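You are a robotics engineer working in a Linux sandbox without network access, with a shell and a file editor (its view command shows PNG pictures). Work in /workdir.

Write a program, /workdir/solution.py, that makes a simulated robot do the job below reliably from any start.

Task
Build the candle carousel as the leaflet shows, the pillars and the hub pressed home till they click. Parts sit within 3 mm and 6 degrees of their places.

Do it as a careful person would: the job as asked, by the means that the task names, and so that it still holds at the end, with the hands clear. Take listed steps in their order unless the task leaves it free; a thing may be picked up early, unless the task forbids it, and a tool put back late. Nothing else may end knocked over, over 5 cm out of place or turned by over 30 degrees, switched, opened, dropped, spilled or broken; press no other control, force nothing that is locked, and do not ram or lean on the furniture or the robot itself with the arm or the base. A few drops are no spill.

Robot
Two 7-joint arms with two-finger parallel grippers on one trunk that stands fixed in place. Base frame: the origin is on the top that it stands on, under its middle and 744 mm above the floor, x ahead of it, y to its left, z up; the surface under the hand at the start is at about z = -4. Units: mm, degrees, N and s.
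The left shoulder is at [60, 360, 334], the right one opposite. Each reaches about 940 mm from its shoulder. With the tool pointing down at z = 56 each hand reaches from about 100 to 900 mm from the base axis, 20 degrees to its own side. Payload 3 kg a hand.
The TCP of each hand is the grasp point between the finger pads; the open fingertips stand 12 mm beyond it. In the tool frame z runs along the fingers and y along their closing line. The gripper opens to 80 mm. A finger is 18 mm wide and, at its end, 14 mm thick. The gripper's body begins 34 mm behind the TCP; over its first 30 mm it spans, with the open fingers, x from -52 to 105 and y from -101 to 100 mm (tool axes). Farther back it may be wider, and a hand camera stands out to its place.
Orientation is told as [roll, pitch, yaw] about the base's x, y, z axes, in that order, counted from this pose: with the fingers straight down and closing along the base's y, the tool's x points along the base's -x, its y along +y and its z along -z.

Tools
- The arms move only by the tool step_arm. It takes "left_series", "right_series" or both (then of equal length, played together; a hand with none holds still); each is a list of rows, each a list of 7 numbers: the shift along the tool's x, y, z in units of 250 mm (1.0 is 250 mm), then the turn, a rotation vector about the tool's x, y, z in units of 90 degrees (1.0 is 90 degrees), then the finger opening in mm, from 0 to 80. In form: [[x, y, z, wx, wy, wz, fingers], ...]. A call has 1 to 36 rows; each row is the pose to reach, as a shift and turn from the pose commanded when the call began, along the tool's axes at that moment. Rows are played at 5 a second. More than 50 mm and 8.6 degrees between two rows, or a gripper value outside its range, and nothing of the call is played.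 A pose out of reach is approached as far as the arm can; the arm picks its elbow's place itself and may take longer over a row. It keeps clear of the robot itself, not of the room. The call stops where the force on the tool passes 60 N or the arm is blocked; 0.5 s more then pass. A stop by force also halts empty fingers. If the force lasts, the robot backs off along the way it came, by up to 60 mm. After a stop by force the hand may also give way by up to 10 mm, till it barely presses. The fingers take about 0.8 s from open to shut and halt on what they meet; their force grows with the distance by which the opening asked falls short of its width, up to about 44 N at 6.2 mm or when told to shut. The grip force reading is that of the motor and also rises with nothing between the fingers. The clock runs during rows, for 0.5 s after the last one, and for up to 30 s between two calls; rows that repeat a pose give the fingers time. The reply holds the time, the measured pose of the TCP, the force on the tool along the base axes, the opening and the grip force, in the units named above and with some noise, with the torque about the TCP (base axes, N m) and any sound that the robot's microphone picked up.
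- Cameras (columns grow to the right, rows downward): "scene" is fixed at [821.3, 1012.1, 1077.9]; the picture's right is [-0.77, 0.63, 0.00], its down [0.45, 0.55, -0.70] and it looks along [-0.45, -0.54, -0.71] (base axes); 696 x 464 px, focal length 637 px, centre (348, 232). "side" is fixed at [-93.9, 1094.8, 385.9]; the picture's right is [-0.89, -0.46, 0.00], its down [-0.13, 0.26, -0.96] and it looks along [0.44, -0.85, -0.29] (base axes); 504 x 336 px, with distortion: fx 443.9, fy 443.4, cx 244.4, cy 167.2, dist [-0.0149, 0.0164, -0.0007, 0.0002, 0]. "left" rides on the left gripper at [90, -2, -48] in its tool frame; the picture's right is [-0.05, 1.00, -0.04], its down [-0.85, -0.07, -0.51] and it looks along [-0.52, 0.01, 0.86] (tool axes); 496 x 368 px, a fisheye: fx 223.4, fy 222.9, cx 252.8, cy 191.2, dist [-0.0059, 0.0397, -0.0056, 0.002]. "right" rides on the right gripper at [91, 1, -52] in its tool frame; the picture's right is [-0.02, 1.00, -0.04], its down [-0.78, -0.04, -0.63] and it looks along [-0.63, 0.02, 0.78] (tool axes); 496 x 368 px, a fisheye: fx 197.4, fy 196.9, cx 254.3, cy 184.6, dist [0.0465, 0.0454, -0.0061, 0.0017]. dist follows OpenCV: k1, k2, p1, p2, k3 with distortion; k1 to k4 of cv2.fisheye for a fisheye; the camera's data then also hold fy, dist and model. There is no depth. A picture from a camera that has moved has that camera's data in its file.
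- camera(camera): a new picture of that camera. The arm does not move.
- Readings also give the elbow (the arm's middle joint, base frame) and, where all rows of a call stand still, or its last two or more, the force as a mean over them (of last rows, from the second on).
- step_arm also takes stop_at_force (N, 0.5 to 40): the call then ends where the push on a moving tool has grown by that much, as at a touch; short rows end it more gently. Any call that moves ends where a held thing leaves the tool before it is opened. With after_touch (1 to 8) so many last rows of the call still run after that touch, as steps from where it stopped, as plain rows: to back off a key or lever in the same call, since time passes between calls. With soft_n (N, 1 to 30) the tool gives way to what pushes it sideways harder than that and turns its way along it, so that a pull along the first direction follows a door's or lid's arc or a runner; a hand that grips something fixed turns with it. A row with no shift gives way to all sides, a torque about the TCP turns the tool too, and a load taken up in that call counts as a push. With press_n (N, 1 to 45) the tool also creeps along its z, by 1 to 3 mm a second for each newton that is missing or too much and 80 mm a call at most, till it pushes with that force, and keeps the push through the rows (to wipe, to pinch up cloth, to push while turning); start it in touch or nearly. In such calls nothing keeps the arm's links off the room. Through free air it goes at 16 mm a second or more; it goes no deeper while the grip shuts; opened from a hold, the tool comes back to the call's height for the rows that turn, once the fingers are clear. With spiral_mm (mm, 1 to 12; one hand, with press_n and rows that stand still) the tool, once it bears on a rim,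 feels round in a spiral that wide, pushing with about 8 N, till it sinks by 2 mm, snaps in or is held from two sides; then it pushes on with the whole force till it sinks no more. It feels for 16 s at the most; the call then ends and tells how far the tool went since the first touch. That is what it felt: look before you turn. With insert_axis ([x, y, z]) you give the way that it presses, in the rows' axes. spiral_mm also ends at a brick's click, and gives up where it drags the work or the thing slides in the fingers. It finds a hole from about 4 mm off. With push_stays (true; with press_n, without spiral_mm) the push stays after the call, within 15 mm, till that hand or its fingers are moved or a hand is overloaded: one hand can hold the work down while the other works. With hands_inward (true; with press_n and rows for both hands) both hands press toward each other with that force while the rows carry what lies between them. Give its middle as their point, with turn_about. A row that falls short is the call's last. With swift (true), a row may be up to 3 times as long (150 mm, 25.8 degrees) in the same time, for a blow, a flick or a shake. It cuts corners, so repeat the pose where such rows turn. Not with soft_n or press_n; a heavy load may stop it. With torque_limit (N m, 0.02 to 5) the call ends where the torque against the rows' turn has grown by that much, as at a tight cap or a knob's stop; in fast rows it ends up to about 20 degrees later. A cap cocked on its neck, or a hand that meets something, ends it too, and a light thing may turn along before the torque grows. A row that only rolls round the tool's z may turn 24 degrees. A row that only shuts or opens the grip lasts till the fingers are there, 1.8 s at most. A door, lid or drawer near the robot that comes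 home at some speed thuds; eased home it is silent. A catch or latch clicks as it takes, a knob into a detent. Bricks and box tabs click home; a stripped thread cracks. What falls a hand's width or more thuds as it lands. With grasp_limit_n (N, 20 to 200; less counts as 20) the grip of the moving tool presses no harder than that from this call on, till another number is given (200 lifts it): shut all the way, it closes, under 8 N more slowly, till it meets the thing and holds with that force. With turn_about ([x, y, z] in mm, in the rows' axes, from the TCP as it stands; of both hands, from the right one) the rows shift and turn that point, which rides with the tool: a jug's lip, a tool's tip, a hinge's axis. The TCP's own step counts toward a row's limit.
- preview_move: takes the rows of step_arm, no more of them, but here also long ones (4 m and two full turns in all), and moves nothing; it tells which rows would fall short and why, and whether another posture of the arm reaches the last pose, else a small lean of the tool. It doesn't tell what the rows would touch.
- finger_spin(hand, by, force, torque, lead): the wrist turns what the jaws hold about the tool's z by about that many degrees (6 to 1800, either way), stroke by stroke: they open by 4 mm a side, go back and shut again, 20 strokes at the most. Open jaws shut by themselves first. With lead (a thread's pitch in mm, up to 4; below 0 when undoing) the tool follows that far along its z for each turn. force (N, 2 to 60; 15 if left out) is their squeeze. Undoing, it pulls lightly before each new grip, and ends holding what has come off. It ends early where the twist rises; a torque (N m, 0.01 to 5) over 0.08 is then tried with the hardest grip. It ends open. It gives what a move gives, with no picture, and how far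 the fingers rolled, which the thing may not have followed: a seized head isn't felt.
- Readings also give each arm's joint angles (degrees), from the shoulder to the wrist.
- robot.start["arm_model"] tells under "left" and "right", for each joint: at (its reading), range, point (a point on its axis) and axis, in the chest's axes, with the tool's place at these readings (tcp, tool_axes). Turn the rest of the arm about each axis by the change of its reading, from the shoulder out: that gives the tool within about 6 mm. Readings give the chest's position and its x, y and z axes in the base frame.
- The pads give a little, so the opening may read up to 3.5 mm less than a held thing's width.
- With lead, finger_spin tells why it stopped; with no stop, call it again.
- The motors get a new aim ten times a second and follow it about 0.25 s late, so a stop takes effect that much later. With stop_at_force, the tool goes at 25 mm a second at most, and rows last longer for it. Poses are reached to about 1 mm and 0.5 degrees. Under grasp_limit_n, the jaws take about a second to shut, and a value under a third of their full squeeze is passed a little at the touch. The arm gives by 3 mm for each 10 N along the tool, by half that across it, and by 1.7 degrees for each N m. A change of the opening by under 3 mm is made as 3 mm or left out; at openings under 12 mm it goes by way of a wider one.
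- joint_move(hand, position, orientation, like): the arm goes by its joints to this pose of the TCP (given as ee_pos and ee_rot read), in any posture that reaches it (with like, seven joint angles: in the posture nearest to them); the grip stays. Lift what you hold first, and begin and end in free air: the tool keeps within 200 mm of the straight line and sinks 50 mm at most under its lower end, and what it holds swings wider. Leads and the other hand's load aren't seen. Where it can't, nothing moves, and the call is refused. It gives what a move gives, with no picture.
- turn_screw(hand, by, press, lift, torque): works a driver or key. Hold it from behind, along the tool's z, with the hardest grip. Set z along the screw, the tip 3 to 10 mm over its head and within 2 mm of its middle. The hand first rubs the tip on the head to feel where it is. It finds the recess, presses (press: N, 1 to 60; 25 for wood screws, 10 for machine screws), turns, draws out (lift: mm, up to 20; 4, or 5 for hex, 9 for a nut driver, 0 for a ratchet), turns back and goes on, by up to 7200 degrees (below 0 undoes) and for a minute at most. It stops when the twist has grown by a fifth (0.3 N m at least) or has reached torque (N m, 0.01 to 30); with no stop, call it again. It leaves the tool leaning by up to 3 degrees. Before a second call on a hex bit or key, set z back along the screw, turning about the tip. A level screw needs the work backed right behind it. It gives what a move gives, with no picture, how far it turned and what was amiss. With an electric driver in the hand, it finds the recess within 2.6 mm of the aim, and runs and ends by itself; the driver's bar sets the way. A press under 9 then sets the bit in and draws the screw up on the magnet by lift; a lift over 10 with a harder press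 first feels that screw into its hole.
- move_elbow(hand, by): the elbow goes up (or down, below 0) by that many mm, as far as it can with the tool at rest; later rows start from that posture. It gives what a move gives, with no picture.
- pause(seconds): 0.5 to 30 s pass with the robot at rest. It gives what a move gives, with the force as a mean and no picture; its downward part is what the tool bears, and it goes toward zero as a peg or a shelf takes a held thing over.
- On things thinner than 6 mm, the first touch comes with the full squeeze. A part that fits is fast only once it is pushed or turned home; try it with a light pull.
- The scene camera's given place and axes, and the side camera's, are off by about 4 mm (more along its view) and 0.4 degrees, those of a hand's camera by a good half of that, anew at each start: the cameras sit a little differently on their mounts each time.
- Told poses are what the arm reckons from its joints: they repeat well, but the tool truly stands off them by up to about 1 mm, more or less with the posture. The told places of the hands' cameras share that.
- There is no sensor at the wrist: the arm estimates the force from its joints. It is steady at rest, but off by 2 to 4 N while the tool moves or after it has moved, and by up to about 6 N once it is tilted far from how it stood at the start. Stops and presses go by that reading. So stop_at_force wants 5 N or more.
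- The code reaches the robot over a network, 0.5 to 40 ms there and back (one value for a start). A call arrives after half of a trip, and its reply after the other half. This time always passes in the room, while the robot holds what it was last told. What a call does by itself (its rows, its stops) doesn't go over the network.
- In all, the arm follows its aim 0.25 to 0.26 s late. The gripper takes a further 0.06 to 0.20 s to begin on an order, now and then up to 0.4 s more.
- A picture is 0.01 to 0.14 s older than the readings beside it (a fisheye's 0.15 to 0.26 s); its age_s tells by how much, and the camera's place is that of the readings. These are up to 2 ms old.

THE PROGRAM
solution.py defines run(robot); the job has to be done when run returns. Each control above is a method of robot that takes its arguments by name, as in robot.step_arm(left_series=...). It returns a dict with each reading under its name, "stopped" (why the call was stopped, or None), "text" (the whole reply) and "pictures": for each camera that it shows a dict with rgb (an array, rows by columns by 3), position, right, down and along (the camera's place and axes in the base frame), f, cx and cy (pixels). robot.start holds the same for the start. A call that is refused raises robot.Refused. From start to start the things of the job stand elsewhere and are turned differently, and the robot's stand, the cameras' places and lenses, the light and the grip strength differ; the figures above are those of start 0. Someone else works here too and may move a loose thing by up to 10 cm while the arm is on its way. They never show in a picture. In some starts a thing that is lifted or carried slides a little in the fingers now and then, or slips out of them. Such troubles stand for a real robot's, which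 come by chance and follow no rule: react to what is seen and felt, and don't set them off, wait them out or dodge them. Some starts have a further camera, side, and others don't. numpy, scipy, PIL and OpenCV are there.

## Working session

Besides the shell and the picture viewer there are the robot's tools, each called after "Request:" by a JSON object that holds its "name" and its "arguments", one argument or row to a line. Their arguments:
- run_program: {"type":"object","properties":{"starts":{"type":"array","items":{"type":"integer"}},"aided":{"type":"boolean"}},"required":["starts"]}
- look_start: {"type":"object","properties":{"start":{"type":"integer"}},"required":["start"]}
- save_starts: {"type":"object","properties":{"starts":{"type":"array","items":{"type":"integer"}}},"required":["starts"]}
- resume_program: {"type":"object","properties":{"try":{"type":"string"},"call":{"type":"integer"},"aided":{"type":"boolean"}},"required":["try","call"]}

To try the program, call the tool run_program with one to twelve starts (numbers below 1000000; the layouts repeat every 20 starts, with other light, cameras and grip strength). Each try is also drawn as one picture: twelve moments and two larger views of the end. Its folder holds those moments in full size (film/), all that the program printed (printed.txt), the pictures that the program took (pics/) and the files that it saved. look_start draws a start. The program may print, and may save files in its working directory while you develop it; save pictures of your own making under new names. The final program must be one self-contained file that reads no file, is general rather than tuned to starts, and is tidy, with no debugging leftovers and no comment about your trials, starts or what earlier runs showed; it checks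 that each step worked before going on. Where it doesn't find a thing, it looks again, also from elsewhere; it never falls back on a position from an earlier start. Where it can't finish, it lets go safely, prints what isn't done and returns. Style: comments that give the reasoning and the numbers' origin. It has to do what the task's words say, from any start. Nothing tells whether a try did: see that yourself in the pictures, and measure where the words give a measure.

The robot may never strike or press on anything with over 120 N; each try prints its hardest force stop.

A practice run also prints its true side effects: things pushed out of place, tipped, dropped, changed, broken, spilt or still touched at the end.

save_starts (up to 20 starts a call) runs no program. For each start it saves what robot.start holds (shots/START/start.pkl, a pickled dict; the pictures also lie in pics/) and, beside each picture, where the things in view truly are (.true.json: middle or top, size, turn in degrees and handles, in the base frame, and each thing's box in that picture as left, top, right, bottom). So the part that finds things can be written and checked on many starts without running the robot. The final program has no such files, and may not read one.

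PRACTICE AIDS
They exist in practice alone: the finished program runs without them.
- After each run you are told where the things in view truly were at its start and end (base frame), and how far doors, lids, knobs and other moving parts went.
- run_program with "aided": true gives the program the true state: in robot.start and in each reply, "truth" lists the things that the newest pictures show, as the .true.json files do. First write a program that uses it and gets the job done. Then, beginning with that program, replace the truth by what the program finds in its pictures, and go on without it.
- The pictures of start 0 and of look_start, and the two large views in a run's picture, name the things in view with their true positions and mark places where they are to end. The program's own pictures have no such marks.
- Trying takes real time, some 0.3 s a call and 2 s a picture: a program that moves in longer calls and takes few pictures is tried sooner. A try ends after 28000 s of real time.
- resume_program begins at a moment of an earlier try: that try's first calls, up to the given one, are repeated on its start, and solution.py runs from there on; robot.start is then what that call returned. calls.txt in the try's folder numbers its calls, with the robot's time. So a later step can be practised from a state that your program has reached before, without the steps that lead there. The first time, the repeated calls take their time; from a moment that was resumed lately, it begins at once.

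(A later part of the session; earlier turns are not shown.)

```bash
cd /workdir && cat src/g_world.py
```

```text
# ---------------------------------------------------------------------------
# What is known of the table: every thing's pose, found in pictures
# ---------------------------------------------------------------------------
TRAY_FLOOR = 4.8  # above the table
RIM_TOP, RACK_TOP = 16.0, 27.0  # trays and racks aren't sought; only the fingers go lower than these
RACKED = ("spindle", "candle", "pillar", "vane")  # they stand in the holes of racks
THREADED = ("disc", "crown", "hub")  # they go over the spindle
RACK = Shape(rod("brown", 12, 0, RACK_TOP))  # what hides their feet
TALLEST = 240.0  # the spindle in its bearing; the leaflet is higher only far back
# How many there are of each. They are sought in this order: the bold ones explain their colours first.
COUNTS = {"base": 1, "leaflet": 1, "disc": 1, "crown": 1, "hub": 1, "vane": 6, "pillar": 3, "tree": 1, "candle": 3,
          "toadstool": 1, "bell": 1, "spindle": 1, "tray": 1}
FLAT = ("base", "leaflet", "tray")  # they stand on the table itself and are never lifted
# After this turn about its axis a thing looks the same. The others are round.
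PERIODS = {"base": 120, "crown": 120, "hub": 60, "disc": 360, "vane": 360, "leaflet": 360, "tray": 360, "block": 90}
TABLE = vec(360, 0, 0), (280, 780)  # middle and half sides of what the arms can reach
SEEN = 0.55  # things that are there agree with their outline by 0.7 or more, look-alikes by under 0.5


class Thing:
    """It lies loose (no parent), is held (an arm) or is mounted on another thing."""

    def __init__(self, kind, shape, T):
        self.kind, self.shape = kind, shape
        self.parent, self.local, self.seat = None, T, None
        self.lost = False  # it has left the pose that is kept here
        self.staged = False  # it has been put down once to be gripped anew
        self.doubts = 0  # how often it was taken for gone and found in its place

    @property
    def pose(self):
        return self.local if self.parent is None else self.parent.pose @ self.local

    @pose.setter
    def pose(self, T):
        self.local = T if self.parent is None else inverse(self.parent.pose) @ T

    @property
    def middle(self):
        return apply(self.pose, self.shape.middle)

    def attach(self, parent, seat=None):
        T = self.pose
        self.parent, self.seat = parent, seat
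        self.pose = T

    @property
    def is_lost(self):
        return self.lost or (isinstance(self.parent, Thing) and self.parent.is_lost)

    @property
    def skin(self):
        return apply(self.pose, self.shape.skin)


def nearest(views, point, count=3):
    shown = [view for view in views if view.shows(view.pixels(point))]
    return sorted(shown, key=lambda view: norm(view.eye - point))[:count]


def likeliest(sightings):
    return max(sightings, key=lambda seen: seen.agreement)


class World:
    def __init__(self):
        self.things = []
        self.table = -4.0  # as the task says; the base then tells it better
        self.surveyed = False
        self.failures = []  # tool poses at which something went wrong
        self.shapes = {}
        self.resize(0.96)

    @property
    def floor(self):
        """Up to this height there may be things that aren't known."""
        tops = [thing.skin[:, 2].max() if thing.parent else self.table + TRAY_FLOOR + thing.shape.skin[:, 2].max()
                for thing in self.things if thing.is_lost]
        return max([self.table + (TRAY_FLOOR if self.surveyed else TALLEST), *tops])

    def resize(self, scale):
        self.scale = scale
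        self.shapes.update({kind: Shape(solids, scale) for kind, solids in SOLIDS.items() if kind != "leaflet"})
        for thing in self.things:
            thing.shape = self.shapes[thing.kind]

    def all(self, kind):
        return [thing for thing in self.things if thing.kind == kind]

    def the(self, kind):
        if not self.all(kind):
            raise Failed(f"the {kind} was not found")
        return self.all(kind)[0]

    def resting(self, without=()):
        """The things whose places are known and that no hand holds."""
        return [thing for thing in self.things if thing not in without and not thing.is_lost
                and (thing.parent is None or isinstance(thing.parent, Thing))]

    def on_tray(self):
        """The loose parts that lie on the right tray."""
        tray = self.the("tray")
        return [thing for thing in self.resting() if thing.parent is None and thing.kind not in FLAT
                and tray.shape.distance(apply(inverse(tray.pose), [thing.middle]) * (1, 1, 0) + UP)[0] < 0]

    def solids(self, without=()):
        return [(thing.shape, thing.pose) for thing in self.resting(without)]

    def obstacles(self, without=()):
        """Balls (x, y, z, radius) that cover the things."""
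        balls = [np.zeros((0, 4))]
        steadied = any(crown.seat for crown in self.all("crown"))
        for thing in self.resting(without):
            points, radius = thing.shape.skin, 0
            if thing.kind == "leaflet":
                sheet = apply(SHEET, grid([0], range(-207, 208, 18), range(0, 300, 17)))
                points, radius = np.vstack([sheet, grid(range(0, 200, 18), (-207, 207), [0])]) * thing.shape.scale, 8
            elif thing.kind == "spindle" and thing.seat and not steadied:
                radius = 0.015 * points[:, 2]  # it wobbles in its bearing
            balls.append(np.c_[apply(thing.pose, points), np.zeros(len(points)) + radius])
        return np.vstack(balls)

    def stances(self, kind):
        """The poses, over the origin, in which this kind of thing is laid out."""
        foot = 0 if kind in FLAT else {"crown": 11, "vane": 13.2}.get(kind, TRAY_FLOOR)  # on rests, in a rack
        lean = {"spindle": 2.5, "vane": 2}.get(kind, 0)  # the play in their holes
        if kind in ("leaflet", "tray"):
            yaws = range(-40, 41, 4)
        elif kind in PERIODS:
            yaws = range(0, PERIODS[kind], 10 if kind in ("disc", "hub") else 6)
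        else:
            yaws = range(0, 360, 30) if lean else [0]
        return [pose(UP * (self.table + foot), turn(UP * yaw) @ turn((0, lean, 0))) for yaw in yaws]

    def tumbles(self, kind):
        """The poses, over the origin, in which it may lie after a fall: on the table, on something or across its edge."""
        shape, poses = self.shapes[kind], []
        rests = shape.rests
        if kind not in ("vane", "crown"):  # the others look the same however far they have rolled
            rests = {round(3 * down[2]): down for down in rests}.values()
        beds = [(0, ground) for ground in (3, 14, 26, 38)] + [(slope, 3) for slope in (-2, -1, 1, 2)]
        for down, (slope, ground) in product(rests, beds):
            axes = turn_onto(down + 1e-6, -UP)
            length = axes[:, 0 if kind == "vane" else 2]
            axes = turn(unit(np.cross(length + 1e-3, UP)) * slope * min(550 / shape.radius, 15)) @ axes
            T = pose((*-(axes @ shape.middle)[:2], self.table + ground - (shape.skin @ axes[2]).min()), axes)
            poses += [upright((0, 0, 0), yaw) @ T for yaw in range(0, 360, 6)]
        return poses

    def is_fallen(self, kind, T):
        return kind not in FLAT and (lean_of(T) > 7 or abs(T[2, 3] - self.stances(kind)[0][2, 3]) > 7)

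    def sight_loose(self, kind, views, guess, without=(), reach=5.0):
        shape = self.shapes[kind]
        middle = apply(guess, shape.middle)
        views = nearest(views, middle, 6 if kind == "leaflet" else 3) or views[-2:]
        lean, guesses = 3 if kind in ("spindle", "vane") else 0.5, [guess]
        doubt, others = (6, 6, 2, lean, lean, 10 * (kind in PERIODS)), self.solids(without)
        if kind == "crown" or self.is_fallen(kind, guess):  # the crown often lies askew on its rests
            doubt, reach = (6, 6, 6, 8, 8, 10), 1.6 * reach
        elif kind in RACKED:
            others.append((RACK, pose((*guess[:2, 3], self.table))))
            if kind == "spindle":
                guesses.append(best_lean(shape, views, apply(guess, RACK_TOP * UP), RACK_TOP, others))
        elif kind in ("leaflet", "tray"):
            doubt, reach = (15, 15, 0, 0, 0, 6), 3 * reach
        elif kind == "base":
            doubt = (6, 6, 3, 0, 0, 10)
        return likeliest(Sighting([(shape, np.eye(4))], views, T, doubt, others, pose(middle), reach) for T in guesses)

    def is_free(self, shape, T):
        """Whether a shape can be at T without reaching into a known thing; the tray's holes aren't known."""
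        for other, place in self.solids(self.all("tray")) if shape is not self.shapes["tray"] else []:
            if norm(apply(place, other.middle) - apply(T, shape.middle)) < other.radius + shape.radius:
                for a, b, into in ((shape, other, inverse(place) @ T), (other, shape, inverse(T) @ place)):
                    if b.distance(apply(into, [point for point, _ in a.core])).min() < -1:
                        return False
        return True

    def search(self, kind, views, centre, span, count=1, fallen=False):
        """Up to count sightings, near centre, of things of this kind that aren't known yet."""
        shape, found, tried = self.shapes[kind], [], 0
        if kind == "spindle" and not fallen:
            return self.search_spindle(views, centre, span)
        for guess in likely_places(shape, views, self.tumbles(kind) if fallen else self.stances(kind), centre, span):
            if not self.is_free(shape, guess):
                continue
            if fallen:
                middle = apply(guess, shape.middle)
                guess = hunt(shape, nearest(views, middle), guess, (4, 4, 4, 6, 6, 6), pose(middle), self.solids())
            seen = self.sight_loose(kind, views, guess)
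            if 0.3 < seen.agreement < 0.8:
                seen = self.sight_loose(kind, views, seen.pose)
            if kind == "disc" and seen.agreement > 0.3:  # only the colours of its spots tell these turns apart
                seen = likeliest(self.sight_loose(kind, views, seen.pose @ upright((0, 0, 0), yaw)) for yaw in (0, 120, 240))
            if seen.agreement > SEEN and self.is_free(shape, seen.pose):
                found.append(seen)
            found.sort(key=lambda seen: -seen.agreement)
            middles = [apply(seen.pose, shape.middle) for seen in found]
            found = [seen for k, seen in enumerate(found)
                     if all(norm(middles[k] - better) > (30 if kind == "vane" else 12) for better in middles[:k])]
            tried += 1
            if tried > (3 if kind in FLAT else 20) + count or sum(seen.agreement > 0.75 for seen in found) >= count:
                break
        return found[:count]

    def add_missing(self, views, kinds=COUNTS, least=SEEN):
        """Seeks all over the table what hasn't been found yet; tells whether all is known then."""
        for kind in kinds:
            missing = COUNTS[kind] - len(self.all(kind))
            if missing:
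                found = self.search_leaflet(views) if kind == "leaflet" else self.search(kind, views, *TABLE, missing)
                self.things += [Thing(kind, self.shapes[kind], seen.pose) for seen in found
                                if seen.agreement > least or kind in ("spindle", *FLAT)]
        return all(len(self.all(kind)) == COUNTS[kind] for kind in kinds)

    def search_spindle(self, views, centre, span):
        """Steel may be as grey as the table, so the spindle is sought where its block seems to be."""
        found = []
        for block in self.search("block", views, centre, span, 3):
            seen = self.sight_loose("spindle", views, block.pose)
            found += [(2 * block.agreement + seen.agreement, seen)] if seen.agreement > 0.35 else []
        return [max(found, key=lambda pair: pair[0])[1]] if found else []

    def search_leaflet(self, views):
        """It stands behind the base, and its size varies apart from that of the parts."""
        found = []
        for size in (0.97, 1.0, 1.03, 0.94, 1.06, 0.91, 1.09):
            self.shapes["leaflet"] = shape = Shape(SOLIDS["leaflet"], size)
            found += [(seen, shape) for seen in self.search("leaflet", views, self.the("base").middle + (330, 0, 0), 260)]
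            if any(seen.agreement > 0.8 for seen, _ in found):
                break
        if not found:
            return []
        seen, self.shapes["leaflet"] = max(found, key=lambda pair: pair[0].agreement)
        return [seen]

    def is_gone(self, thing, view):
        """Whether the view shows plainly that a thing is no longer where it was."""
        if norm(thing.middle - view.eye) > 420 or thing.doubts > 1 or thing.parent or thing.kind == "leaflet":
            return False
        line = Outline(view, thing.shape, thing.pose, self.solids([thing]) + view.load)
        if len(line.points) < max(15, 0.4 * line.whole):
            return False
        scores, count = line.scores(moved_copies(thing.pose, grid(range(-4, 5), range(-4, 5), [0])), count=50)
        return scores.max() < 0.3 * count

    def sight_mounted(self, thing, views):
        """The base, or a part on it, together with the parts that are fixed to that one."""
        fixed = [other for other in self.things if other.parent is thing
                 and (thing.kind in ("disc", "hub") or other.kind == "pillar")]
        members = [(thing.shape, np.eye(4))] + [(other.shape, other.local) for other in fixed]
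        others = self.solids([thing, *fixed])
        if thing.kind == "base":
            return Sighting(members, views, thing.pose, (6, 6, 0.1, 0, 0, 5), others, reach=5)
        if thing.kind == "spindle":  # it leans in its bearing
            guesses = thing.pose, thing.seat.pose, best_lean(thing.shape, views, thing.seat.pose[:3, 3], 0, others)
            return likeliest(Sighting(members, views, T, (1, 1, 0.5, 2, 2, 0), others, reach=7) for T in guesses)
        # The play in its seat is small, so each fit starts from the seat's middle.
        guess = pose(thing.seat.pose[:3, 3], thing.pose[:3, :3])
        doubt = (1.5, 1.5, 1, 2, 2, 6 * (thing.kind in PERIODS))
        seen = Sighting(members, views, guess, doubt, others, reach=5)
        if thing.kind in ("disc", "hub") and seen.agreement < 0.8:  # they spin freely, so every turn is tried
            def score(yaw):
                T = guess @ upright((0, 0, 0), yaw)
                found = [Outline(view, shape, T, others + view.load, 5, offset).scores(T[None], 4)
                         for shape, offset in members]
                return sum(score[0] for score, _ in found) / (3 + sum(count for _, count in found)) - abs(yaw) / 2000
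            view = max(views, key=lambda view: sum(len(line.points) for line in seen.lines if line.view is view))
            spun = Sighting(members, views, guess @ upright((0, 0, 0), max(range(-180, 180, 6), key=score)),
                            doubt, others, reach=5)
            if spun.agreement > seen.agreement + 0.05:
                return spun
        return seen
```

```bash
cd /workdir && cat src/f_vision.py; python3 -c "
import pickle
print(sorted(pickle.load(open('runs/033_start7/snaps.pkl','rb'))))"; cat /tmp/k2.txt | tail
```

```text
# ---------------------------------------------------------------------------
# Seeing: a shape's outline is laid over the pictures and moved onto the edges there
# ---------------------------------------------------------------------------
def tints(rgb):
    """ln(red / green), ln(blue / green) and ln(brightness); the 8 counts calm the grain in the dark."""
    logs = np.log(np.maximum(rgb, 0) + 8)
    return np.stack([logs[..., 0] - logs[..., 1], logs[..., 2] - logs[..., 1],
                     (logs[..., 0] + logs[..., 1]) / 2], -1)


def likeness(tint, paint):
    """From 0 to 1: how well a tint agrees with a paint."""
    hue, half_angle, least, greatest = np.moveaxis(PAINT_TABLE[paint], -1, 0)
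    strength = np.hypot(tint[..., 0], tint[..., 1]) + 1e-3
    off_hue = np.abs(wrap(np.degrees(np.arctan2(tint[..., 1], tint[..., 0])) - hue)) - half_angle
    misfit = ((np.maximum(off_hue, 0) / 10) ** 2 + (np.maximum(1 - strength / least, 0) / 0.35) ** 2
              + (np.maximum(strength - greatest, 0) / 0.12) ** 2)
    return 1 / (1 + misfit ** 2)


def edge_likeness(inner, outer, paint):
    """From 0 to 1: how much it looks as if this paint ended between two tints."""
    step = inner - outer
    contrast = np.sqrt(step[..., 0] ** 2 + step[..., 1] ** 2 + 0.3 * step[..., 2] ** 2)
    contrast = np.where(paint == PAINT["dark"], -0.5 * step[..., 2], contrast)
    contrast = np.where(paint == PAINT["steel"], 2 * contrast, contrast)
    contrast = np.where((paint == PAINT["white"]) & (step[..., 2] < -0.2), 0, contrast)
    return likeness(inner, paint) * np.clip((contrast - 0.04) / 0.25, 0, 1)


def white_balance(rgb):
    """Gains that turn the commonest near-grey, which is the table's, into grey."""
    tint = tints(rgb[::3, ::3].reshape(-1, 3).astype(float))
    tint = tint[(tint[:, 2] > np.log(50)) & (tint[:, 2] < np.log(240)), :2]
    grey = np.zeros(2)
    for window in (0.3, 0.2, 0.15, 0.1, 0.07, 0.07):
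        grey = np.median(tint[norm(tint - grey) < window], axis=0)
    return np.exp(-vec(grey[0], 0, grey[1]))


def camera_pose(picture):
    axes = np.array([picture["right"], picture["down"], picture["along"]], float).T
    return pose(picture["position"], Rotation.from_matrix(axes).as_matrix())


class Camera:
    """A hand's camera: where it is told to sit on the tool, and where it is found to sit."""

    def __init__(self, picture, tool):
        self.told = inverse(tool) @ camera_pose(picture)
        self.mount = self.told.copy()
        self.gains = np.ones(3)
        self.focal = vec(picture["f"], picture["fy"])
        self.centre = vec(picture["cx"], picture["cy"]) - 0.5  # told from the corner of the first pixel
        self.dist = np.array(picture["dist"], float)

    def pixels(self, points):
        """OpenCV's fisheye model, for points in the camera's frame."""
        off_axis = np.hypot(points[..., 0], points[..., 1]) + 1e-9
        angle = np.arctan2(off_axis, points[..., 2])
        bent = angle * np.polyval([*self.dist[::-1], 1], angle * angle)
        return self.centre + self.focal * points[..., :2] * (bent / off_axis)[..., None]


class View:
    """One picture of a hand's camera, with the hand as it stood."""

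    def __init__(self, camera, picture, opening):
        self.camera = camera
        self.tool = camera_pose(picture) @ inverse(camera.told)
        self.raw = picture["rgb"]
        self.hand = finger_shape(opening)
        self.load = []  # (shape, pose) of the other hand and of what was held
        self.balance()

    def balance(self):
        self.rgb = (self.raw * self.camera.gains).astype(np.float32)
        self.tint = tints(cv2.GaussianBlur(self.rgb, (0, 0), 0.6)).astype(np.float32)
        self._patches = {}

    @property
    def frame(self):
        return self.tool @ self.camera.mount

    @property
    def eye(self):
        return self.frame[:3, 3]

    def pixels(self, points):
        return self.camera.pixels(apply(inverse(self.frame), points))

    def shows(self, pixels):
        """Whether pixels lie in the picture and in the lens's circle, which is about as wide."""
        height, width = self.rgb.shape[:2]
        return ((pixels > 4).all(-1) & (pixels < (width - 5, height - 5)).all(-1)
                & (norm(pixels - self.camera.centre) < 0.475 * width))

    @staticmethod
    def sample(image, pixels):
        grid = pixels.reshape(len(pixels), -1, 2).astype(np.float32)
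        values = cv2.remap(image, grid, None, cv2.INTER_LINEAR, borderMode=cv2.BORDER_REPLICATE)
        return values.reshape(*pixels.shape[:-1], *image.shape[2:])

    def patches(self, paint):
        """A picture that is high where this paint stands out from what is around it."""
        if paint not in self._patches:
            like = likeness(self.tint, paint).astype(np.float32)
            if paint in (PAINT["steel"], PAINT["dark"]):
                # Neither has a colour of its own: they are thin things darker than their ground.
                ground = cv2.morphologyEx(self.tint[..., 2], cv2.MORPH_CLOSE, np.ones((11, 11)))
                like *= np.clip((ground - self.tint[..., 2]) / 0.25, 0, 1)
            self._patches[paint] = cv2.GaussianBlur(like, (0, 0), 1.2) - 0.6 * cv2.blur(like, (41, 41))
        return self._patches[paint]

    def cast(self, shape, T, points):
        """Depth and paint at which the rays toward these points meet a shape."""
        eye = apply(inverse(T), self.eye)
        rays = unit(points.reshape(-1, 3) - self.eye) @ T[:3, :3]
        depth, paint = np.full(len(rays), np.inf), np.full(len(rays), -1)
        near = norm(np.cross(rays, shape.middle - eye)) < shape.radius
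        if near.any():
            depth[near], paint[near] = shape.cast(eye, rays[near])
        paint[np.isinf(depth)] = -1
        return depth.reshape(points.shape[:-1]), paint.reshape(points.shape[:-1])


class Outline:
    """The points of a shape at which a view should show one of its paints ending."""

    def __init__(self, view, shape, T, others=(), spacing=2.5, offset=np.eye(4)):
        """The shape stands at T @ offset, the points are kept in T's frame; others may hide some."""
        self.view = view
        T = T @ offset
        eye = apply(inverse(T), view.eye)
        focal = view.camera.focal[0]
        local, tangent = shape.creases(eye, spacing * max(norm(eye - shape.middle), 60) / focal)
        points, tangent = apply(T, local), tangent @ T[:3, :3].T
        distance = norm(points - view.eye)
        # One pixel across the line; rays at these many pixels tell the paints on its two sides.
        across = unit(np.cross(tangent, points - view.eye)) * (distance / focal)[:, None]
        probes = points + vec(-1.5, -0.1, 0.1, 1.5)[:, None, None] * across
        depth, paint = view.cast(shape, T, probes)
        on_line = np.abs(depth[1:3] - distance) < 4
        # Of two paints, the nearer or the more telling one counts as the inside.
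        flip = on_line[1] & (~on_line[0] | np.isin(paint[1], (PAINT["wood"], PAINT["white"])))
        keep = on_line.any(0) & (depth[1:3].min(0) > distance - 4) & (paint[1] != paint[2])
        keep &= (paint[0] == paint[1]) & (paint[2] == paint[3])
        self.whole = max(keep.sum(), 1)
        keep &= view.shows(view.pixels(points))
        probes = points[keep] + vec(-3, 3)[:, None, None] * across[keep]
        free = np.ones(keep.sum(), bool)
        for other, place in [(view.hand, view.tool), *others]:
            free &= view.cast(other, place, probes)[0].min(0, initial=np.inf) > distance[keep] - 3
        keep[keep] = free
        self.points = apply(offset, local[keep])
        self.outward = (np.where(flip[:, None], -across, across) @ T[:3, :3] @ offset[:3, :3].T)[keep]
        self.paint = np.where(flip, paint[2], paint[1])[keep]

    def scores(self, poses, reach=1.5, count=90):
        """For each pose, the summed likeness of the outline's points, and how many were used."""
        chosen = np.unique(np.linspace(0, len(self.points) - 1, min(count, len(self.points))).astype(int))
        if not len(chosen):
            return np.zeros(len(poses)), 0
        sides = self.points[chosen] + vec(-reach, reach)[:, None, None] * self.outward[chosen]
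        seen = inverse(self.view.frame) @ poses
        points = np.einsum("pij,snj->psni", seen[:, :3, :3], sides) + seen[:, None, None, :3, 3]
        tint = View.sample(self.view.tint, self.view.camera.pixels(points))
        return edge_likeness(tint[:, 0], tint[:, 1], self.paint[chosen]).sum(1), len(chosen)

    def find_edges(self, T, reach):
        """Looks up to reach pixels across the outline at pose T for the edge that belongs to it."""
        pixels = self.view.pixels(apply(T, self.points))
        self.normal = unit(self.view.pixels(apply(T, self.points + self.outward)) - pixels)
        along = self.normal[:, ::-1] * (1, -1)
        steps = np.arange(-reach - 2, reach + 2.1, 0.5)
        grid = pixels[:, None] + steps[:, None] * self.normal[:, None]
        rgb = sum(View.sample(self.view.rgb, grid + k * along[:, None]) for k in (-1, 0, 1)) / 3
        tint = tints(rgb)
        change = ndimage.gaussian_filter1d(rgb, 1.3, axis=1, order=1)
        # Shadows and shading change all channels alike, so a change of hue counts more.
        slope = norm(change - 0.5 * change.mean(-1, keepdims=True))
        before, here, after = slope[:, 3:-5], slope[:, 4:-4], slope[:, 5:-3]
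        like = edge_likeness(tint[:, 1:-7], tint[:, 8:], self.paint[:, None])
        merit = like * np.sqrt(here) * (here >= before) * (here > after)
        merit *= 1 - 0.4 * (steps[4:-4] / reach) ** 2
        best = np.arange(len(merit)), merit.argmax(1)
        bend = np.minimum(before[best] - 2 * here[best] + after[best], -1e-6)
        offset = steps[4:-4][best[1]] + 0.25 * np.clip((before[best] - after[best]) / bend, -1, 1)
        self.edges = pixels + offset[:, None] * self.normal
        self.trust = like[best] * (merit[best] > 0)

    def misses(self, T):
        return ((self.view.pixels(apply(T, self.points)) - self.edges) * self.normal).sum(1)


def least_misses(misses, trust, start, reach):
    """Robust Gauss-Newton. The unknowns are scaled so that 1 is what each is expected to be off by."""
    x = np.array(start, float)
    for width in (reach, reach / 2, reach / 3, reach / 4):
        now = misses(x)
        J = np.array([(misses(x + 0.01 * step) - now) / 0.01 for step in np.eye(len(x))]).T
        weight = trust / (1 + (now / max(width, 0.6)) ** 2) ** 2
        x -= np.linalg.solve(J.T @ (weight[:, None] * J) + np.eye(len(x)), J.T @ (weight * now) + x)
    return x


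def nudged(T, change, about):
    """T shifted by change[:3] and turned by change[3:], both in the frame about."""
    return about @ pose(change[:3], turn(change[3:])) @ inverse(about) @ T


def hunt(shape, views, guess, doubt, about, others=()):
    """A random search for the pose whose outline lies best on edges; it brings a Sighting within reach."""
    draws = np.random.default_rng(0).normal(size=(5, 400, 6)) * doubt
    for share, changes in zip((1, 0.8, 0.6, 0.4, 0.2), draws):
        poses = np.array([guess, *(nudged(guess, share * change, about) for change in changes)])
        score = sum(Outline(view, shape, guess, others).scores(poses, 1 + 2 * share, 60)[0] for view in views)
        guess = poses[np.argmax(score)]
    return guess


def best_lean(shape, views, pivot, height, others=()):
    """The pose, leaning by up to 3 degrees with its axis at this height on pivot, that lies best on edges."""
    leans = [lean for lean in grid(range(-9, 10), range(-9, 10), [0]) / 3 if norm(lean) <= 3]
    poses = np.array([pose(pivot, turn(lean)) @ pose(-UP * height) for lean in leans])
    score = sum(Outline(view, shape, pose(pivot - UP * height), [*others, *view.load]).scores(poses, 2)[0] for view in views)
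    return poses[np.argmax(score)]


class Sighting:
    """A pose fitted to some views. agreement: the share of the visible outline that lies on edges."""

    def __init__(self, members, views, guess, doubt, others=(), about=None, reach=4.0):
        """members: (shape, offset) pairs that move as one.

        doubt: by how many mm and degrees guess may be off, along the axes of the frame about.
        reach: how many mm from the first outline its edges are sought.
        """
        about = pose(guess[:3, 3]) if about is None else about
        # The seventh unknown: blur makes all of an outline seem up to a third of a pixel wider or thinner.
        doubt = np.maximum(vec(*doubt, 0.3), 1e-4)
        x = np.zeros(7)

        def place(x):
            return nudged(guess, (x * doubt)[:6], about)

        def misses(x):
            T = place(x)
            return np.concatenate([line.misses(T) for line in lines]) + x[6] * doubt[6]

        hiding = {view: [*others, *(pair for pair in view.load if pair[0] is not members[0][0])] for view in views}
        self.pose, self.agreement, self.count, self.lines = guess, 0.0, 0, []
        for share in (1, 0.6, 0.3) if reach < 5 else (1, 0.7, 0.4, 0.15):
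            T = place(x)
            lines = [Outline(view, shape, T, hiding[view], offset=offset) for view in views for shape, offset in members]
            lines = [line for line in lines if len(line.points)]
            if not lines:
                return
            for line in lines:
                distance = norm(apply(T, line.points.mean(0)) - line.view.eye)
                pixels = np.clip(round(share * reach * line.view.camera.focal[0] / distance), 2, 14)
                line.find_edges(T, pixels)
            trust = np.concatenate([line.trust for line in lines])
            x = least_misses(misses, trust, x, pixels)
        self.pose, self.lines, self.count = place(x), lines, len(trust)
        self.agreement = (np.minimum(trust / 0.3, 1) * (np.abs(misses(x)) < 1.3)).sum() / (len(trust) + 3)


def calibrate(camera, views, shape, guess, size_doubt, others=()):
    """Corrects the camera's mount from views of the base, which stands level, and of the fingers.

    The fingers fix the camera's place on the tool, the base its axes; the views' distances
    from each other give the base's size. Returns the base's pose and that size factor.
    """
    # The mount is said to be off by a good 2 mm, more along the view, and by 0.2 degrees.
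    doubt = vec(3, 3, 5, 0.3, 0.3, 0.3, 20, 20, 20, 10, size_doubt)

    def settle(x):
        change = x * doubt
        camera.mount = camera.told @ pose(change[:3], turn(change[3:6]))
        T = pose(guess[:3, 3] + change[6:9], turn(UP * change[9]) @ guess[:3, :3])
        return T, 1 + change[10]

    def misses(x):
        T, size = settle(x)
        grown = T @ np.diag([size, size, size, 1])
        return np.concatenate([line.misses(grown) for line in lines]
                              + [line.misses(line.view.tool) for line in pads])

    lead = inverse(camera.told) @ camera.mount
    x = np.r_[lead[:3, 3], turn_of(lead[:3, :3]), np.zeros(5)] / doubt
    for reach in (6, 4, 2.5, 2):
        T, size = settle(x)
        lines = [line for line in (Outline(view, shape, T, others) for view in views) if len(line.points)]
        pads = [pad_outline(view) for view in views]
        for line in lines:
            line.find_edges(T @ np.diag([size, size, size, 1]), reach)
        for line in pads:
            line.find_edges(line.view.tool, min(reach, 3))
        x = least_misses(misses, np.concatenate([line.trust for line in lines + pads]), x, reach)
    return settle(x)


def pad_outline(view):
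    """The outline of the black pads, without their grooved inner faces."""
    line = Outline(view, view.hand, view.tool, spacing=1.5)
    dark = line.paint == PAINT["dark"]
    keep = dark & (np.abs(line.points[:, 1]) > np.abs(line.points[dark, 1]).min() + 1.5)
    line.points, line.outward, line.paint = line.points[keep], line.outward[keep], line.paint[keep]
    return line


def grid(*ranges):
    return np.stack(np.meshgrid(*ranges, indexing="ij"), -1).reshape(-1, len(ranges)).astype(float)


def moved_copies(T, shifts):
    poses = np.tile(T, (len(shifts), 1, 1))
    poses[:, :3, 3] += shifts
    return poses


def find_pads(camera, views):
    """A first correction of the camera's place on the tool: the shift that puts the pads right."""
    for span, reach in ((9.0, 3.0), (1.8, 1.5)):
        shifts = grid(*[np.linspace(-span, span, 13)] * 3)
        score = sum(pad_outline(view).scores(view.tool @ moved_copies(np.eye(4), shifts), reach)[0]
                    for view in views)
        camera.mount = shifted(camera.mount, -shifts[score > 0.98 * score.max()].mean(0))


def likely_places(shape, views, stances, centre, span):
    """Poses within span (x, y) of centre at which the views show the shape's paints, the likeliest first.

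    Each of the stances, poses over the origin, is tried at every point of a 3 mm grid.
    """
    step = 3.0 if shape.radius < 200 else 9.0
    cores = np.array([apply(stance, [point for point, _ in shape.core]) for stance in stances])
    xs, ys = (np.arange(-half, half, step) for half in span + np.abs(cores[..., :2]).max((0, 1)))
    cells = (grid(xs, ys, [0]) + vec(*centre[:2], 0)).reshape(len(xs), -1, 3)
    levels, paints = 5 * np.round(cores[..., 2] / 5), np.array([paint for _, paint in shape.core])
    layers = {}  # how much of a paint the views show over each cell, at one level
    for level in np.unique(levels):
        wanted = np.unique(paints[(levels == level).any(0)])
        amounts, weights = 0, 0.05
        for view in views:
            pixels = view.pixels(cells + level * UP)
            weight = view.shows(pixels) * (300 / norm(cells - view.eye)) ** 4  # near views count most
            amounts += weight * np.array([View.sample(view.patches(paint), pixels) for paint in wanted])
            weights += weight
        layers.update({(level, paint): np.float32(amount / weights) for paint, amount in zip(wanted, amounts)})
    best, which = np.zeros(cells.shape[:2]), np.zeros(cells.shape[:2], int)
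    for index, core in enumerate(cores):
        score = sum(np.roll(layers[level, paint], (round(-x / step), round(-y / step)), (0, 1))
                    for (x, y, _), level, paint in zip(core, levels[index], paints))
        which[score > best] = index
        best = np.maximum(best, score)
    peaks = (best == ndimage.maximum_filter(best, 7)) & (best > 0.1 * len(shape.core))
    peaks &= (np.abs(cells[..., :2] - centre[:2]) < span).all(-1)
    return [shifted(stances[which[peaks][k]], cells[peaks][k]) for k in np.argsort(-best[peaks])[:200]]
[64, 79, 107, 122, 141, 158, 164, 169, 185, 189, 201, 245, 260, 277, 293, 313, 334, 344, 361]
24 ok 17s 4 ['disc: the right arm stopped: out of reach', 'disc: it was put down, as a fresh grip may do better'] (22, 'place disc')
26 ok 27s 1 ['disc: the right arm has no free way'] (23, 'pick hub')
37 ok 32s 1 ['candle: the left arm has no free way'] (17, 'place vane')
38 FAILED 33s 16 ['pillar: the right arm stopped: out of reach'] (15, 'place tree')
40 ok 32s 4 ['disc: the left arm stopped: out of reach', 'disc: it was put down, as a fresh grip may do better'] (19, 'place vane')
41 FAILED 46s 16 ['toadstool: the left arm stopped: out of reach', 'toadstool: it was put down, as a fresh grip may do better'] (20, 'place disc')
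46 FAILED 53s 16 ['tree: the left arm has no free way'] (163, 'pick tree')
ok 27
```

```bash
cd /workdir && python3 dev/build.py resume=033_start7:313 extra=dev/x_tree.py && cat dev/pp.sh dev/sum.sh && dev/pp.sh 033_start7 305 345 200
```

```text
2426 lines
#!/bin/bash
# pp.sh RUN from to [width] : the main lines
grep -v "sight base\|>> step_arm stopped in row.*force" /workdir/runs/$1/printed.txt | awk -F'[][ ]' -v a=${2:-0} -v b=${3:-9999} '!/^\[/ || ($2>=a && $2<=b)' | sed 's/  */ /g; s/true mid-mine//' | cut -c1-${4:-170} | head -50
#!/bin/bash
# sum.sh NNN : problems of all runs of a batch
for d in $(ls -d /workdir/runs/$1_start* | sort -V); do echo "== $(basename $d)"; grep '!!\|RETURNED\|STOPPED\|Error\|Failed:\|heard' $d/printed.txt | grep -v "'heard: snap'" | sed 's/  */ /g' | cut -c1-${3:-140} | uniq -f2 | head -${2:-8}; done
[309 400s] feel miss [-0. -0.7 0.3] dF [-1. 0.4 3.3]
[313 403s] sight disc agr 0.66 n 422 d [1.3 0.5 0.9] rot [ 0.3 -0.1 1.6] in seat [ 0.9 -1.4 -4.9] lean 0.6 yaw 1.4 |  [ 1.7 -0.7 -2. ] foot 42.0 tilt 0 yaw 41.0
[313 403s] check bell agr 0.93 n 43 in seat [-0.9 0.2 -0.6] lean 0.2 yaw -6.0 |  [ 2.2 -0.3 -1.1] foot 48.0 tilt 0 yaw -173.0
[313 403s] sight spindle agr 0.21 n 40 d [-0. -0.1 -0.1] rot [ 3.4 -0.9 20.4] in seat [-0.1 -0.1 -0. ] lean 3.6 yaw -39.6 |  [ 49.2 -90.5 -102.4] foot -7.0 tilt 101 yaw 176.0
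[316 413s] PICK tree right [287. 283. 36.] yaw -42 tilt 15 cost 8.9 q [ 68. 39. 0. 100. 23. 38. 93.] cpu 59
[322 425s] sight tree agr 0.93 n 59 d [ 0.3 0.1 -0.4] rot [-0.1 0.1 0. ] |  [-0.2 0.6 -0.5] foot 4.0 tilt 0 yaw 80.0
[324 428s] feel miss [-0.5 0.6 0.4] dF [1. 2.5 0.6]
[326 429s] sight tree agr 0.95 n 194 d [0.2 0.2 0.8] rot [-0.2 -0. -0. ] |  [-0.4 0.3 -1.3] foot 4.0 tilt 0 yaw 80.0
[332 434s] !! tree: the tree slid in the fingers
[334 435s] held tree agr 0.92 n 87 tcp [-0.9 1.7 9.4] rot [-0.1 1. -1.5] foot [-0.4 2.1 9.6] w 15.2 |  [-1.1 1.6 2. ] foot 4.0 tilt 0 yaw 93.0
[334 435s] PLACE tree right [419. -97. 95.] yaw -86 tilt 15 cost 5.3 q [ 39. 4. -2. 151. 37. 21. 90.] cpu 60
[335 437s] >> step_arm stopped in row 2 (right hand): the held thing left the tool; the commanded pose is now the measured one []
[336 438s] !! tree: the tree left the fingers
[344 449s] search tree {} [] 0.3s
[344 449s] search tree {'fallen': True} [('[275.1 306. 17.3] lean 101.9 yaw 60.3', 0.74)] 2.7s
[344 449s] PICK tree right [273. 308. 18.] yaw -41 tilt 18 cost 13.5 q [68. 42. 2. 99. 29. 31. 86.] cpu 65
 
```

Request:
{"name": "resume_program", "arguments": {
  "try": "033_start7",
  "call": 313,
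  "aided": true
}}

```text
start 7: the program ran to its end; ended at 446 s after 30 calls; force stops 0; side effects: the hand isn't clear of cc candle0; picture: runs/034_start7/film.png
truly, at the start (base frame, mm): carousel base middle [397.0, -70.0, 21.0], turned -80.0 degrees; spindle middle [419.0, 125.0, 105.0], turned -101.0 degrees; carousel disc middle [225.0, 180.0, 20.0], turned -114.0 degrees; fir tree middle [287.0, 284.0, 33.0], turned 80.0 degrees; toadstool middle [203.0, 252.0, 26.0], turned -99.0 degrees; wooden bell middle [236.0, 333.0, 27.0], turned 6.0 degrees; three-armed crown middle [398.0, -365.0, 25.0], turned 114.0 degrees; vane middle [224.0, -525.0, 27.0], turned -97.0 degrees; vane middle [271.0, -531.0, 27.0], turned -97.0 degrees; vane middle [318.0, -537.0, 27.0], turned -97.0 degrees; vane middle [364.0, -542.0, 27.0], turned -97.0 degrees; vane middle [411.0, -548.0, 27.0], turned -97.0 degrees; vane middle [458.0, -554.0, 27.0], turned -97.0 degrees; small red candle middle [353.0, 275.0, 38.0], turned 106.0 degrees; small red candle middle [345.0, 230.0, 38.0], turned -170.0 degrees; small red candle middle [336.0, 186.0, 38.0], turned 95.0 degrees
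truly, at the end (base frame, mm): carousel base middle [397.0, -70.0, 21.0], turned -80.0 degrees; spindle middle [445.0, -160.0, 20.0], turned 176.0 degrees; carousel disc middle [399.0, -71.0, 58.0], turned 41.0 degrees; fir tree middle [263.0, 329.0, 13.0], turned 0.0 degrees; toadstool middle [409.0, -40.0, 71.0], turned -57.0 degrees; wooden bell middle [367.0, -77.0, 72.0], turned -173.0 degrees; three-armed crown middle [398.0, -365.0, 25.0], turned 114.0 degrees; vane middle [224.0, -525.0, 27.0], turned -97.0 degrees; vane middle [271.0, -531.0, 27.0], turned -97.0 degrees; vane middle [318.0, -537.0, 27.0], turned -97.0 degrees; vane middle [364.0, -542.0, 27.0], turned -97.0 degrees; vane middle [411.0, -548.0, 27.0], turned -97.0 degrees; vane middle [458.0, -554.0, 27.0], turned -97.0 degrees; small red candle middle [353.0, 275.0, 38.0], turned 106.0 degrees; small red candle middle [345.0, 231.0, 38.0], turned -170.0 degrees; small red candle middle [337.0, 186.0, 38.0], turned 95.0 degrees
```

```bash
cd /workdir && dev/pp.sh 034_start7 305 400 220; python3 dev/calls.py 034_start7 right 322 345
```

```text
[322 424s] sight tree agr 0.91 n 61 d [-0.1 0.3 -0.2] rot [-0.1 0.2 0. ] |  [ 0.1 0.4 -0.6] foot 4.0 tilt 0 yaw 80.0
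[325 427s] sight tree agr 0.96 n 195 d [0.4 0.1 0.7] rot [-0.2 -0.2 -0. ] |  [-0.2 0.3 -1.4] foot 4.0 tilt 0 yaw 80.0
[335 437s] !! 33.5 15 200 [16.8, 62.8, 16.0, 15.6, 15.6] |  [-1.2 4.3 -1.4] foot 4.0 tilt 0 yaw 93.0
[339 441s] feel miss [ 3.2 5.2 33. ] dF [-0.6 -0.5 -6.2]
[343 446s] sight tree agr 0.29 n 197 d [-0.5 -0. -0.3] rot [ 0. 0.1 -0. ] |  [-24.2 45.3 -21.4] foot -8.0 tilt 101 yaw 0.0
Traceback (most recent call last):
 File "solution.py", line 2407, in run
 try: real_run(REC); D('RETURNED')
 ~~~~~~~~^^^^^
 File "solution.py", line 2421, in real_run
 arm.move(th.pose@g,40); views=views[:1]+[arm.look()]; b.sight(th,views); arm.settle(th.pose@g); T=arm.pose
 ~~~~~~~^^^^^^^^^^
 File "solution.py", line 2312, in <lambda>
 old=getattr(cls,name); setattr(cls,name,lambda s,*a,**k:f(old,s,*a,**k))
 ~^^^^^^^^^^^^^^
 File "solution.py", line 2329, in _
 try: S=old(s,thing,views,*a,**k); return S
 ~~~^^^^^^^^^^^^^^^^^^^^^^
 File "solution.py", line 2018, in sight
 raise Failed(f"the {thing.kind} does not show where it should be")
<run_path>.Failed: the tree does not show where it should be

 
323 step_ 286.8 283.6 36.0 F 0.8 -1.8 0.8 w 40.6 q 66 46 4 97 21 34 93 [-15.4, 1.5, 60.0]
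324 pause 286.7 283.5 36.1 F 0.5 -2.4 0.5 w 40.6 q 66 46 4 97 21 34 93 
326 step_ 287.8 283.8 36.6 F 0.7 -1.9 0.7 w 40.6 q 66 46 4 97 21 33 93 [-0.0, 0.5, -0.7]
327 step_ 287.7 283.9 36.5 F 0.9 -2.1 1.3 w 40.6 q 66 46 4 97 21 33 93 [0.4, -0.4, -0.0]
328 step_ 286.4 283.7 36.5 F 0.7 -2.2 1.1 w 40.6 q 66 46 4 97 21 33 93 [0.3, -0.4, -0.1]
329 step_ 287.4 283.8 37.5 F 0.8 -3.3 1.2 w 40.6 q 66 46 3 97 21 34 93 [-0.5, 0.6, -0.4]
330 step_ 288.7 285.4 44.2 F 0.3 -1.8 13.2 w 16.8 q 66 45 4 98 21 34 93 [0.0, 0.0, 0.0]
331 step_ 288.4 284.8 46.3 F -0.5 -3.1 12.2 w 16.0 q 66 45 3 98 21 34 93 [0.8, 0.0, -2.9]
332 step_ 288.5 284.9 46.8 F -0.2 -1.6 7.3 w 15.6 q 66 45 3 98 21 34 93 [0.8, 0.0, -2.9]
333 pause 288.5 284.9 46.8 F 0.1 -1.5 7.2 w 15.6 q 66 45 3 98 21 34 93 
334 pause 288.5 284.9 46.8 F 0.0 -1.5 7.2 w 15.6 q 66 45 3 98 21 34 93 
336 step_ 288.5 285.5 52.2 F -1.9 -3.8 10.4 w 13.7 q 66 44 3 98 21 34 93 [-2.3, -1.6, 9.0] stopped in row 2 (right hand): the force on the tool changed by as much as was asked; the commanded pose now lies on the row's line, as far along as the tool go
337 step_ 288.9 286.2 56.1 F 1.7 -1.0 7.4 w 12.1 q 66 44 3 98 21 35 93 [-4.1, -2.0, 14.1] stopped in row 3 (right hand): the force on the tool changed by as much as was asked; the commanded pose now lies on the row's line, as far along as the tool go
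338 step_ 291.6 288.6 69.9 F 2.5 -4.9 26.1 w 2.0 q 66 43 3 98 21 36 94 [-5.2, -2.8, 17.8] stopped in row 2 (right hand): the force on the tool changed by as much as was asked; the commanded pose now lies on the row's line, as far along as the tool go
339 step_ 290.6 289.0 70.5 F -0.6 -2.0 1.0 w 0.0 q 66 43 3 97 20 37 94 [-8.6, -6.7, 31.2] stopped in row 2 (right hand): the force on the tool changed by as much as was asked; the commanded pose now lies on the row's line, as far along as the tool go
340 step_ 288.4 288.6 70.5 F -2.0 -2.1 1.3 w 40.2 q 66 43 3 97 20 37 95 [0.0, 0.0, 0.0]
341 step_ 287.5 282.9 36.8 F 1.4 -0.3 -0.9 w 40.2 q 66 46 4 97 21 34 93 [-10.9, -4.2, 32.1]
342 pause 287.5 282.9 36.9 F 1.6 -0.4 -1.0 w 40.2 q 66 46 4 97 21 34 93 
```

```bash
cd /workdir && cat > dev/t36.py <<'E'
import pickle,glob,re,sys,os
kind=sys.argv[1]
for d in sorted(glob.glob('/workdir/runs/0[2-9]*')):
    if not os.path.exists(d+'/log.pkl'): continue
    txt=open(d+'/printed.txt').read()
    ms=list(re.finditer(r'\[(\d+) \d+s\] PICK %s (\w+) .*tilt (-?\d+)'%kind,txt))
    if not ms: continue
    log=pickle.load(open(d+'/log.pkl','rb'))
    last=int(re.findall(r'\[(\d+) \d+s\]',txt)[-1]); n0=last-(len(log)-1)
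    for m in ms:
        n=int(m[1])-n0; h=m[2]
        for k in range(n+1,min(n+30,len(log))):
            nm,a,o=log[k]
            if nm=='step_arm' and a.get(h+'_series') and a[h+'_series'][0][6]==0 and isinstance(o,dict):
                p=next(log[j][2] for j in range(k-1,-1,-1) if h+'_ee_pos' in log[j][2])
                ws=[log[j][2][h+'_gripper_width'] for j in range(k,min(k+12,len(log))) if h+'_ee_pos' in log[j][2]]
                print(d[14:],m[1],'tilt',m[3],'dz %.1f dF %.1f'%(o[h+'_ee_pos'][2]-p[h+'_ee_pos'][2],o[h+'_wrist_force'][2]-p[h+'_wrist_force'][2]),'gf',o[h+'_gripper_force'],ws[:2],ws[-1]); break
E
python3 dev/t36.py tree
```

```text
021_start0 250 tilt 30 dz 0.2 dF -0.2 gf 43.9 [14.5, 14.5] 14.5
021_start0 281 tilt 20 dz 0.0 dF 0.1 gf 44.3 [14.0, 14.0] 14.0
021_start1 198 tilt 36 dz 0.9 dF 1.1 gf 59.5 [15.4, 15.4] 15.1
021_start10 218 tilt 30 dz 0.0 dF -0.2 gf 61.8 [14.0, 14.0] 14.0
021_start3 260 tilt 20 dz -0.1 dF 0.0 gf 43.0 [14.4, 14.4] 14.4
021_start4 253 tilt 20 dz 0.6 dF 0.5 gf 64.9 [13.4, 13.4] 13.4
021_start5 217 tilt 20 dz 0.1 dF 0.4 gf 66.7 [13.2, 13.2] 11.8
021_start7 281 tilt 20 dz 3.0 dF 4.5 gf 63.3 [12.5, 0.0] 0.0
021_start8 292 tilt 25 dz -0.1 dF -0.1 gf 55.4 [14.8, 14.8] 14.8
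021_start9 248 tilt 25 dz -0.1 dF 1.1 gf 58.7 [14.0, 14.0] 14.0
026_start1 221 tilt 30 dz 0.0 dF 0.8 gf 59.5 [19.7, 19.7] 19.7
026_start11 248 tilt 42 dz 0.0 dF 0.6 gf 35.6 [20.1, 20.1] 20.1
026_start11 283 tilt 20 dz -0.1 dF -0.1 gf 36.5 [20.8, 20.8] 20.8
026_start12 276 tilt 30 dz 0.0 dF -0.2 gf 54.7 [20.4, 20.4] 20.4
026_start12 310 tilt 20 dz -0.3 dF 0.8 gf 54.7 [19.6, 19.6] 19.6
026_start13 223 tilt 25 dz -0.2 dF 0.2 gf 26.9 [21.3, 21.3] 21.3
026_start15 177 tilt 20 dz -0.1 dF 0.0 gf 45.9 [21.1, 21.1] 21.1
026_start16 253 tilt 30 dz -0.1 dF 0.0 gf 50.1 [20.5, 20.5] 20.5
026_start17 217 tilt 36 dz -0.1 dF 0.2 gf 20.9 [21.6, 21.6] 21.3
026_start17 326 tilt 20 dz 0.4 dF 0.7 gf 20.7 [20.5, 20.5] 20.5
026_start18 221 tilt 25 dz -0.1 dF 2.2 gf 40.4 [21.6, 21.6] 21.3
026_start19 244 tilt 20 dz -0.1 dF 0.1 gf 23.1 [21.4, 21.4] 40.0
028_start19 267 tilt 18 dz 0.0 dF -0.8 gf 23.0 [20.2, 20.2] 20.2
028_start19 282 tilt -8 dz 0.0 dF -0.8 gf 23.0 [20.2, 20.2] 20.2
028_start19 298 tilt 55 dz 0.1 dF -0.5 gf 23.2 [22.3, 22.3] 22.3
033_start13 188 tilt 20 dz -0.1 dF -0.1 gf 26.9 [20.1, 20.1] 20.1
033_start18 231 tilt 25 dz 0.0 dF 0.0 gf 40.0 [21.3, 21.3] 21.3
033_start2 192 tilt 30 dz 0.0 dF -0.4 gf 32.7 [21.2, 21.2] 21.2
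033_start6 250 tilt 20 dz -0.1 dF 0.1 gf 31.6 [15.5, 15.5] 15.5
033_start7 316 tilt 15 dz 4.5 dF 8.2 gf 62.8 [17.6, 15.2] 19.1
033_start7 344 tilt 18 dz -1.0 dF -3.5 gf 62.9 [19.1, 19.1] 19.1
033_start7 371 tilt 33 dz 0.6 dF 2.0 gf 62.7 [19.9, 0.0] 24.2
```

```bash
cd /workdir && cat > dev/x_tree.py <<'E'
def real_run(robot):
    b=Builder(robot); w=b.world; th=w.the('tree')
    seats=next(filter(None,map(b.open_seats,STEPS))); m=b.next_pick(seats); st=m.pick; arm=b.arm=st.arm
    arm.other.park(); arm.grip(40); arm.travel(st.posture); views=[arm.look()]; b.sight(th,views)
    az=bearing(st.grasp[:3,1])-90
    for z,tilt,lim in ((33.5,15,20),(31,15,20),(35.5,15,20),(33.5,25,20),(47,15,20),(49,15,20),(20,15,20),(18,15,20),(33.5,15,30),(33.5,15,40),(31,15,200),(20,15,200),(33.5,25,200),(47,15,200),(33.5,15,200)):
        g=grasp_of(m.grip._replace(point=(0,0,z)),w.scale,az,tilt)
        arm.move(th.pose@g,40); views=views[:1]+[arm.look()]; b.sight(th,views); arm.settle(th.pose@g); T=arm.pose; F=arm.force
        arm.opening=0; r=arm.line(arm.pose,dwell=1,grasp_limit_n=lim); ws=[arm.width,r[arm.name+'_gripper_force'],(arm.pose-T)[:3,3].round(1),(arm.force-F).round(1)]
        arm.line(shifted(arm.pose,UP*3),50); ws.append(arm.width)
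        r=arm.call('pause',seconds=2); ws+=[arm.width,r[arm.name+'_gripper_force']]; arm.look(); D('!!',z,tilt,lim,ws,TR(th))
        if ws[2][2]<1: arm.feel(T)
        arm.grip(44)
E
python3 dev/build.py resume=033_start7:313 extra=dev/x_tree.py
```

```text
2427 lines
```

Request:
{"name": "resume_program", "arguments": {
  "try": "033_start7",
  "call": 313,
  "aided": true
}}

```text
start 7: the program ran to its end; ended at 522 s after 104 calls; force stops 0; side effects: cc fir is still touched; picture: runs/035_start7/film.png
truly, at the start (base frame, mm): carousel base middle [397.0, -70.0, 21.0], turned -80.0 degrees; spindle middle [419.0, 125.0, 105.0], turned -101.0 degrees; carousel disc middle [225.0, 180.0, 20.0], turned -114.0 degrees; fir tree middle [287.0, 284.0, 33.0], turned 80.0 degrees; toadstool middle [203.0, 252.0, 26.0], turned -99.0 degrees; wooden bell middle [236.0, 333.0, 27.0], turned 6.0 degrees; three-armed crown middle [398.0, -365.0, 25.0], turned 114.0 degrees; vane middle [224.0, -525.0, 27.0], turned -97.0 degrees; vane middle [271.0, -531.0, 27.0], turned -97.0 degrees; vane middle [318.0, -537.0, 27.0], turned -97.0 degrees; vane middle [364.0, -542.0, 27.0], turned -97.0 degrees; vane middle [411.0, -548.0, 27.0], turned -97.0 degrees; vane middle [458.0, -554.0, 27.0], turned -97.0 degrees; small red candle middle [353.0, 275.0, 38.0], turned 106.0 degrees; small red candle middle [345.0, 230.0, 38.0], turned -170.0 degrees; small red candle middle [336.0, 186.0, 38.0], turned 95.0 degrees
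truly, at the end (base frame, mm): carousel base middle [397.0, -70.0, 21.0], turned -80.0 degrees; spindle middle [445.0, -160.0, 20.0], turned 176.0 degrees; carousel disc middle [399.0, -71.0, 58.0], turned 41.0 degrees; fir tree middle [287.0, 285.0, 33.0], turned 93.0 degrees; toadstool middle [409.0, -40.0, 71.0], turned -57.0 degrees; wooden bell middle [367.0, -77.0, 72.0], turned -173.0 degrees; three-armed crown middle [398.0, -365.0, 25.0], turned 114.0 degrees; vane middle [224.0, -525.0, 27.0], turned -97.0 degrees; vane middle [271.0, -531.0, 27.0], turned -97.0 degrees; vane middle [318.0, -537.0, 27.0], turned -97.0 degrees; vane middle [364.0, -542.0, 27.0], turned -97.0 degrees; vane middle [411.0, -548.0, 27.0], turned -97.0 degrees; vane middle [458.0, -554.0, 27.0], turned -97.0 degrees; small red candle middle [354.0, 275.0, 38.0], turned 106.0 degrees; small red candle middle [345.0, 230.0, 38.0], turned -170.0 degrees; small red candle middle [337.0, 186.0, 38.0], turned 95.0 degrees
```

```bash
cd /workdir && grep '!!\|Fail' runs/035_start7/printed.txt | sed 's/array//g; s/  */ /g; s/true mid-mine//' | cut -c1-170
```

```text
[331 433s] !! 33.5 15 20 [21.1, 16.8, ([ 0.1, -0.2, -0.1]), ([-0.2, -0.2, -0.2]), 21.1, 21.1, 16.8] |  [-0.2 0.2 0.3] foot 6.0 tilt 0 yaw 80.0
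[345 447s] !! 31 15 20 [21.8, 16.9, ([-0.2, 0. , -0.3]), ([-0.1, 0. , 0.3]), 21.8, 21.8, 17.8] |  [1.2 0. 1. ] foot 7.0 tilt 0 yaw 80.0
[358 460s] !! 35.5 15 20 [19.9, 17.9, ([0., 0., 0.]), ([-0.1, -0.3, -0.1]), 19.9, 19.9, 18.2] |  [ 1.6 -0.7 -0.2] foot 7.0 tilt 0 yaw 80.0
[372 474s] !! 33.5 25 20 [20.7, 17.6, ([0.2, 0.1, 0.5]), ([-0.2, -0.8, 2.6]), 20.3, 20.3, 16.9] |  [ 0.1 0.8 -0.1] foot 5.0 tilt 0 yaw 86.0
[386 489s] !! 47 15 20 [16.0, 16.6, ([0.1, 0.1, 0.1]), ([-0.2, -0.7, 0.8]), 16.0, 16.0, 16.3] |  [-0.5 0.2 0.6] foot 6.0 tilt 0 yaw 92.0
[398 502s] !! 49 15 20 [15.2, 15.8, ([ 0. , 0. , -0.2]), ([ 0.1, -0.1, 0.2]), 15.2, 15.2, 16.4] |  [0.1 0.1 1.6] foot 7.0 tilt 0 yaw 92.0
[410 515s] !! 20 15 20 [23.4, 17.3, ([ 0. , -0.2, 0.1]), ([-0.6, 1.2, 0.5]), 23.4, 23.4, 17.9] |  [ 0.4 -0.1 -1.4] foot 4.0 tilt 0 yaw 92.0
 raise Failed(f"the {self.name} arm stopped: {reply['stopped'] or 'out of reach'}")
<run_path>.Failed: the right arm stopped: out of reach
```

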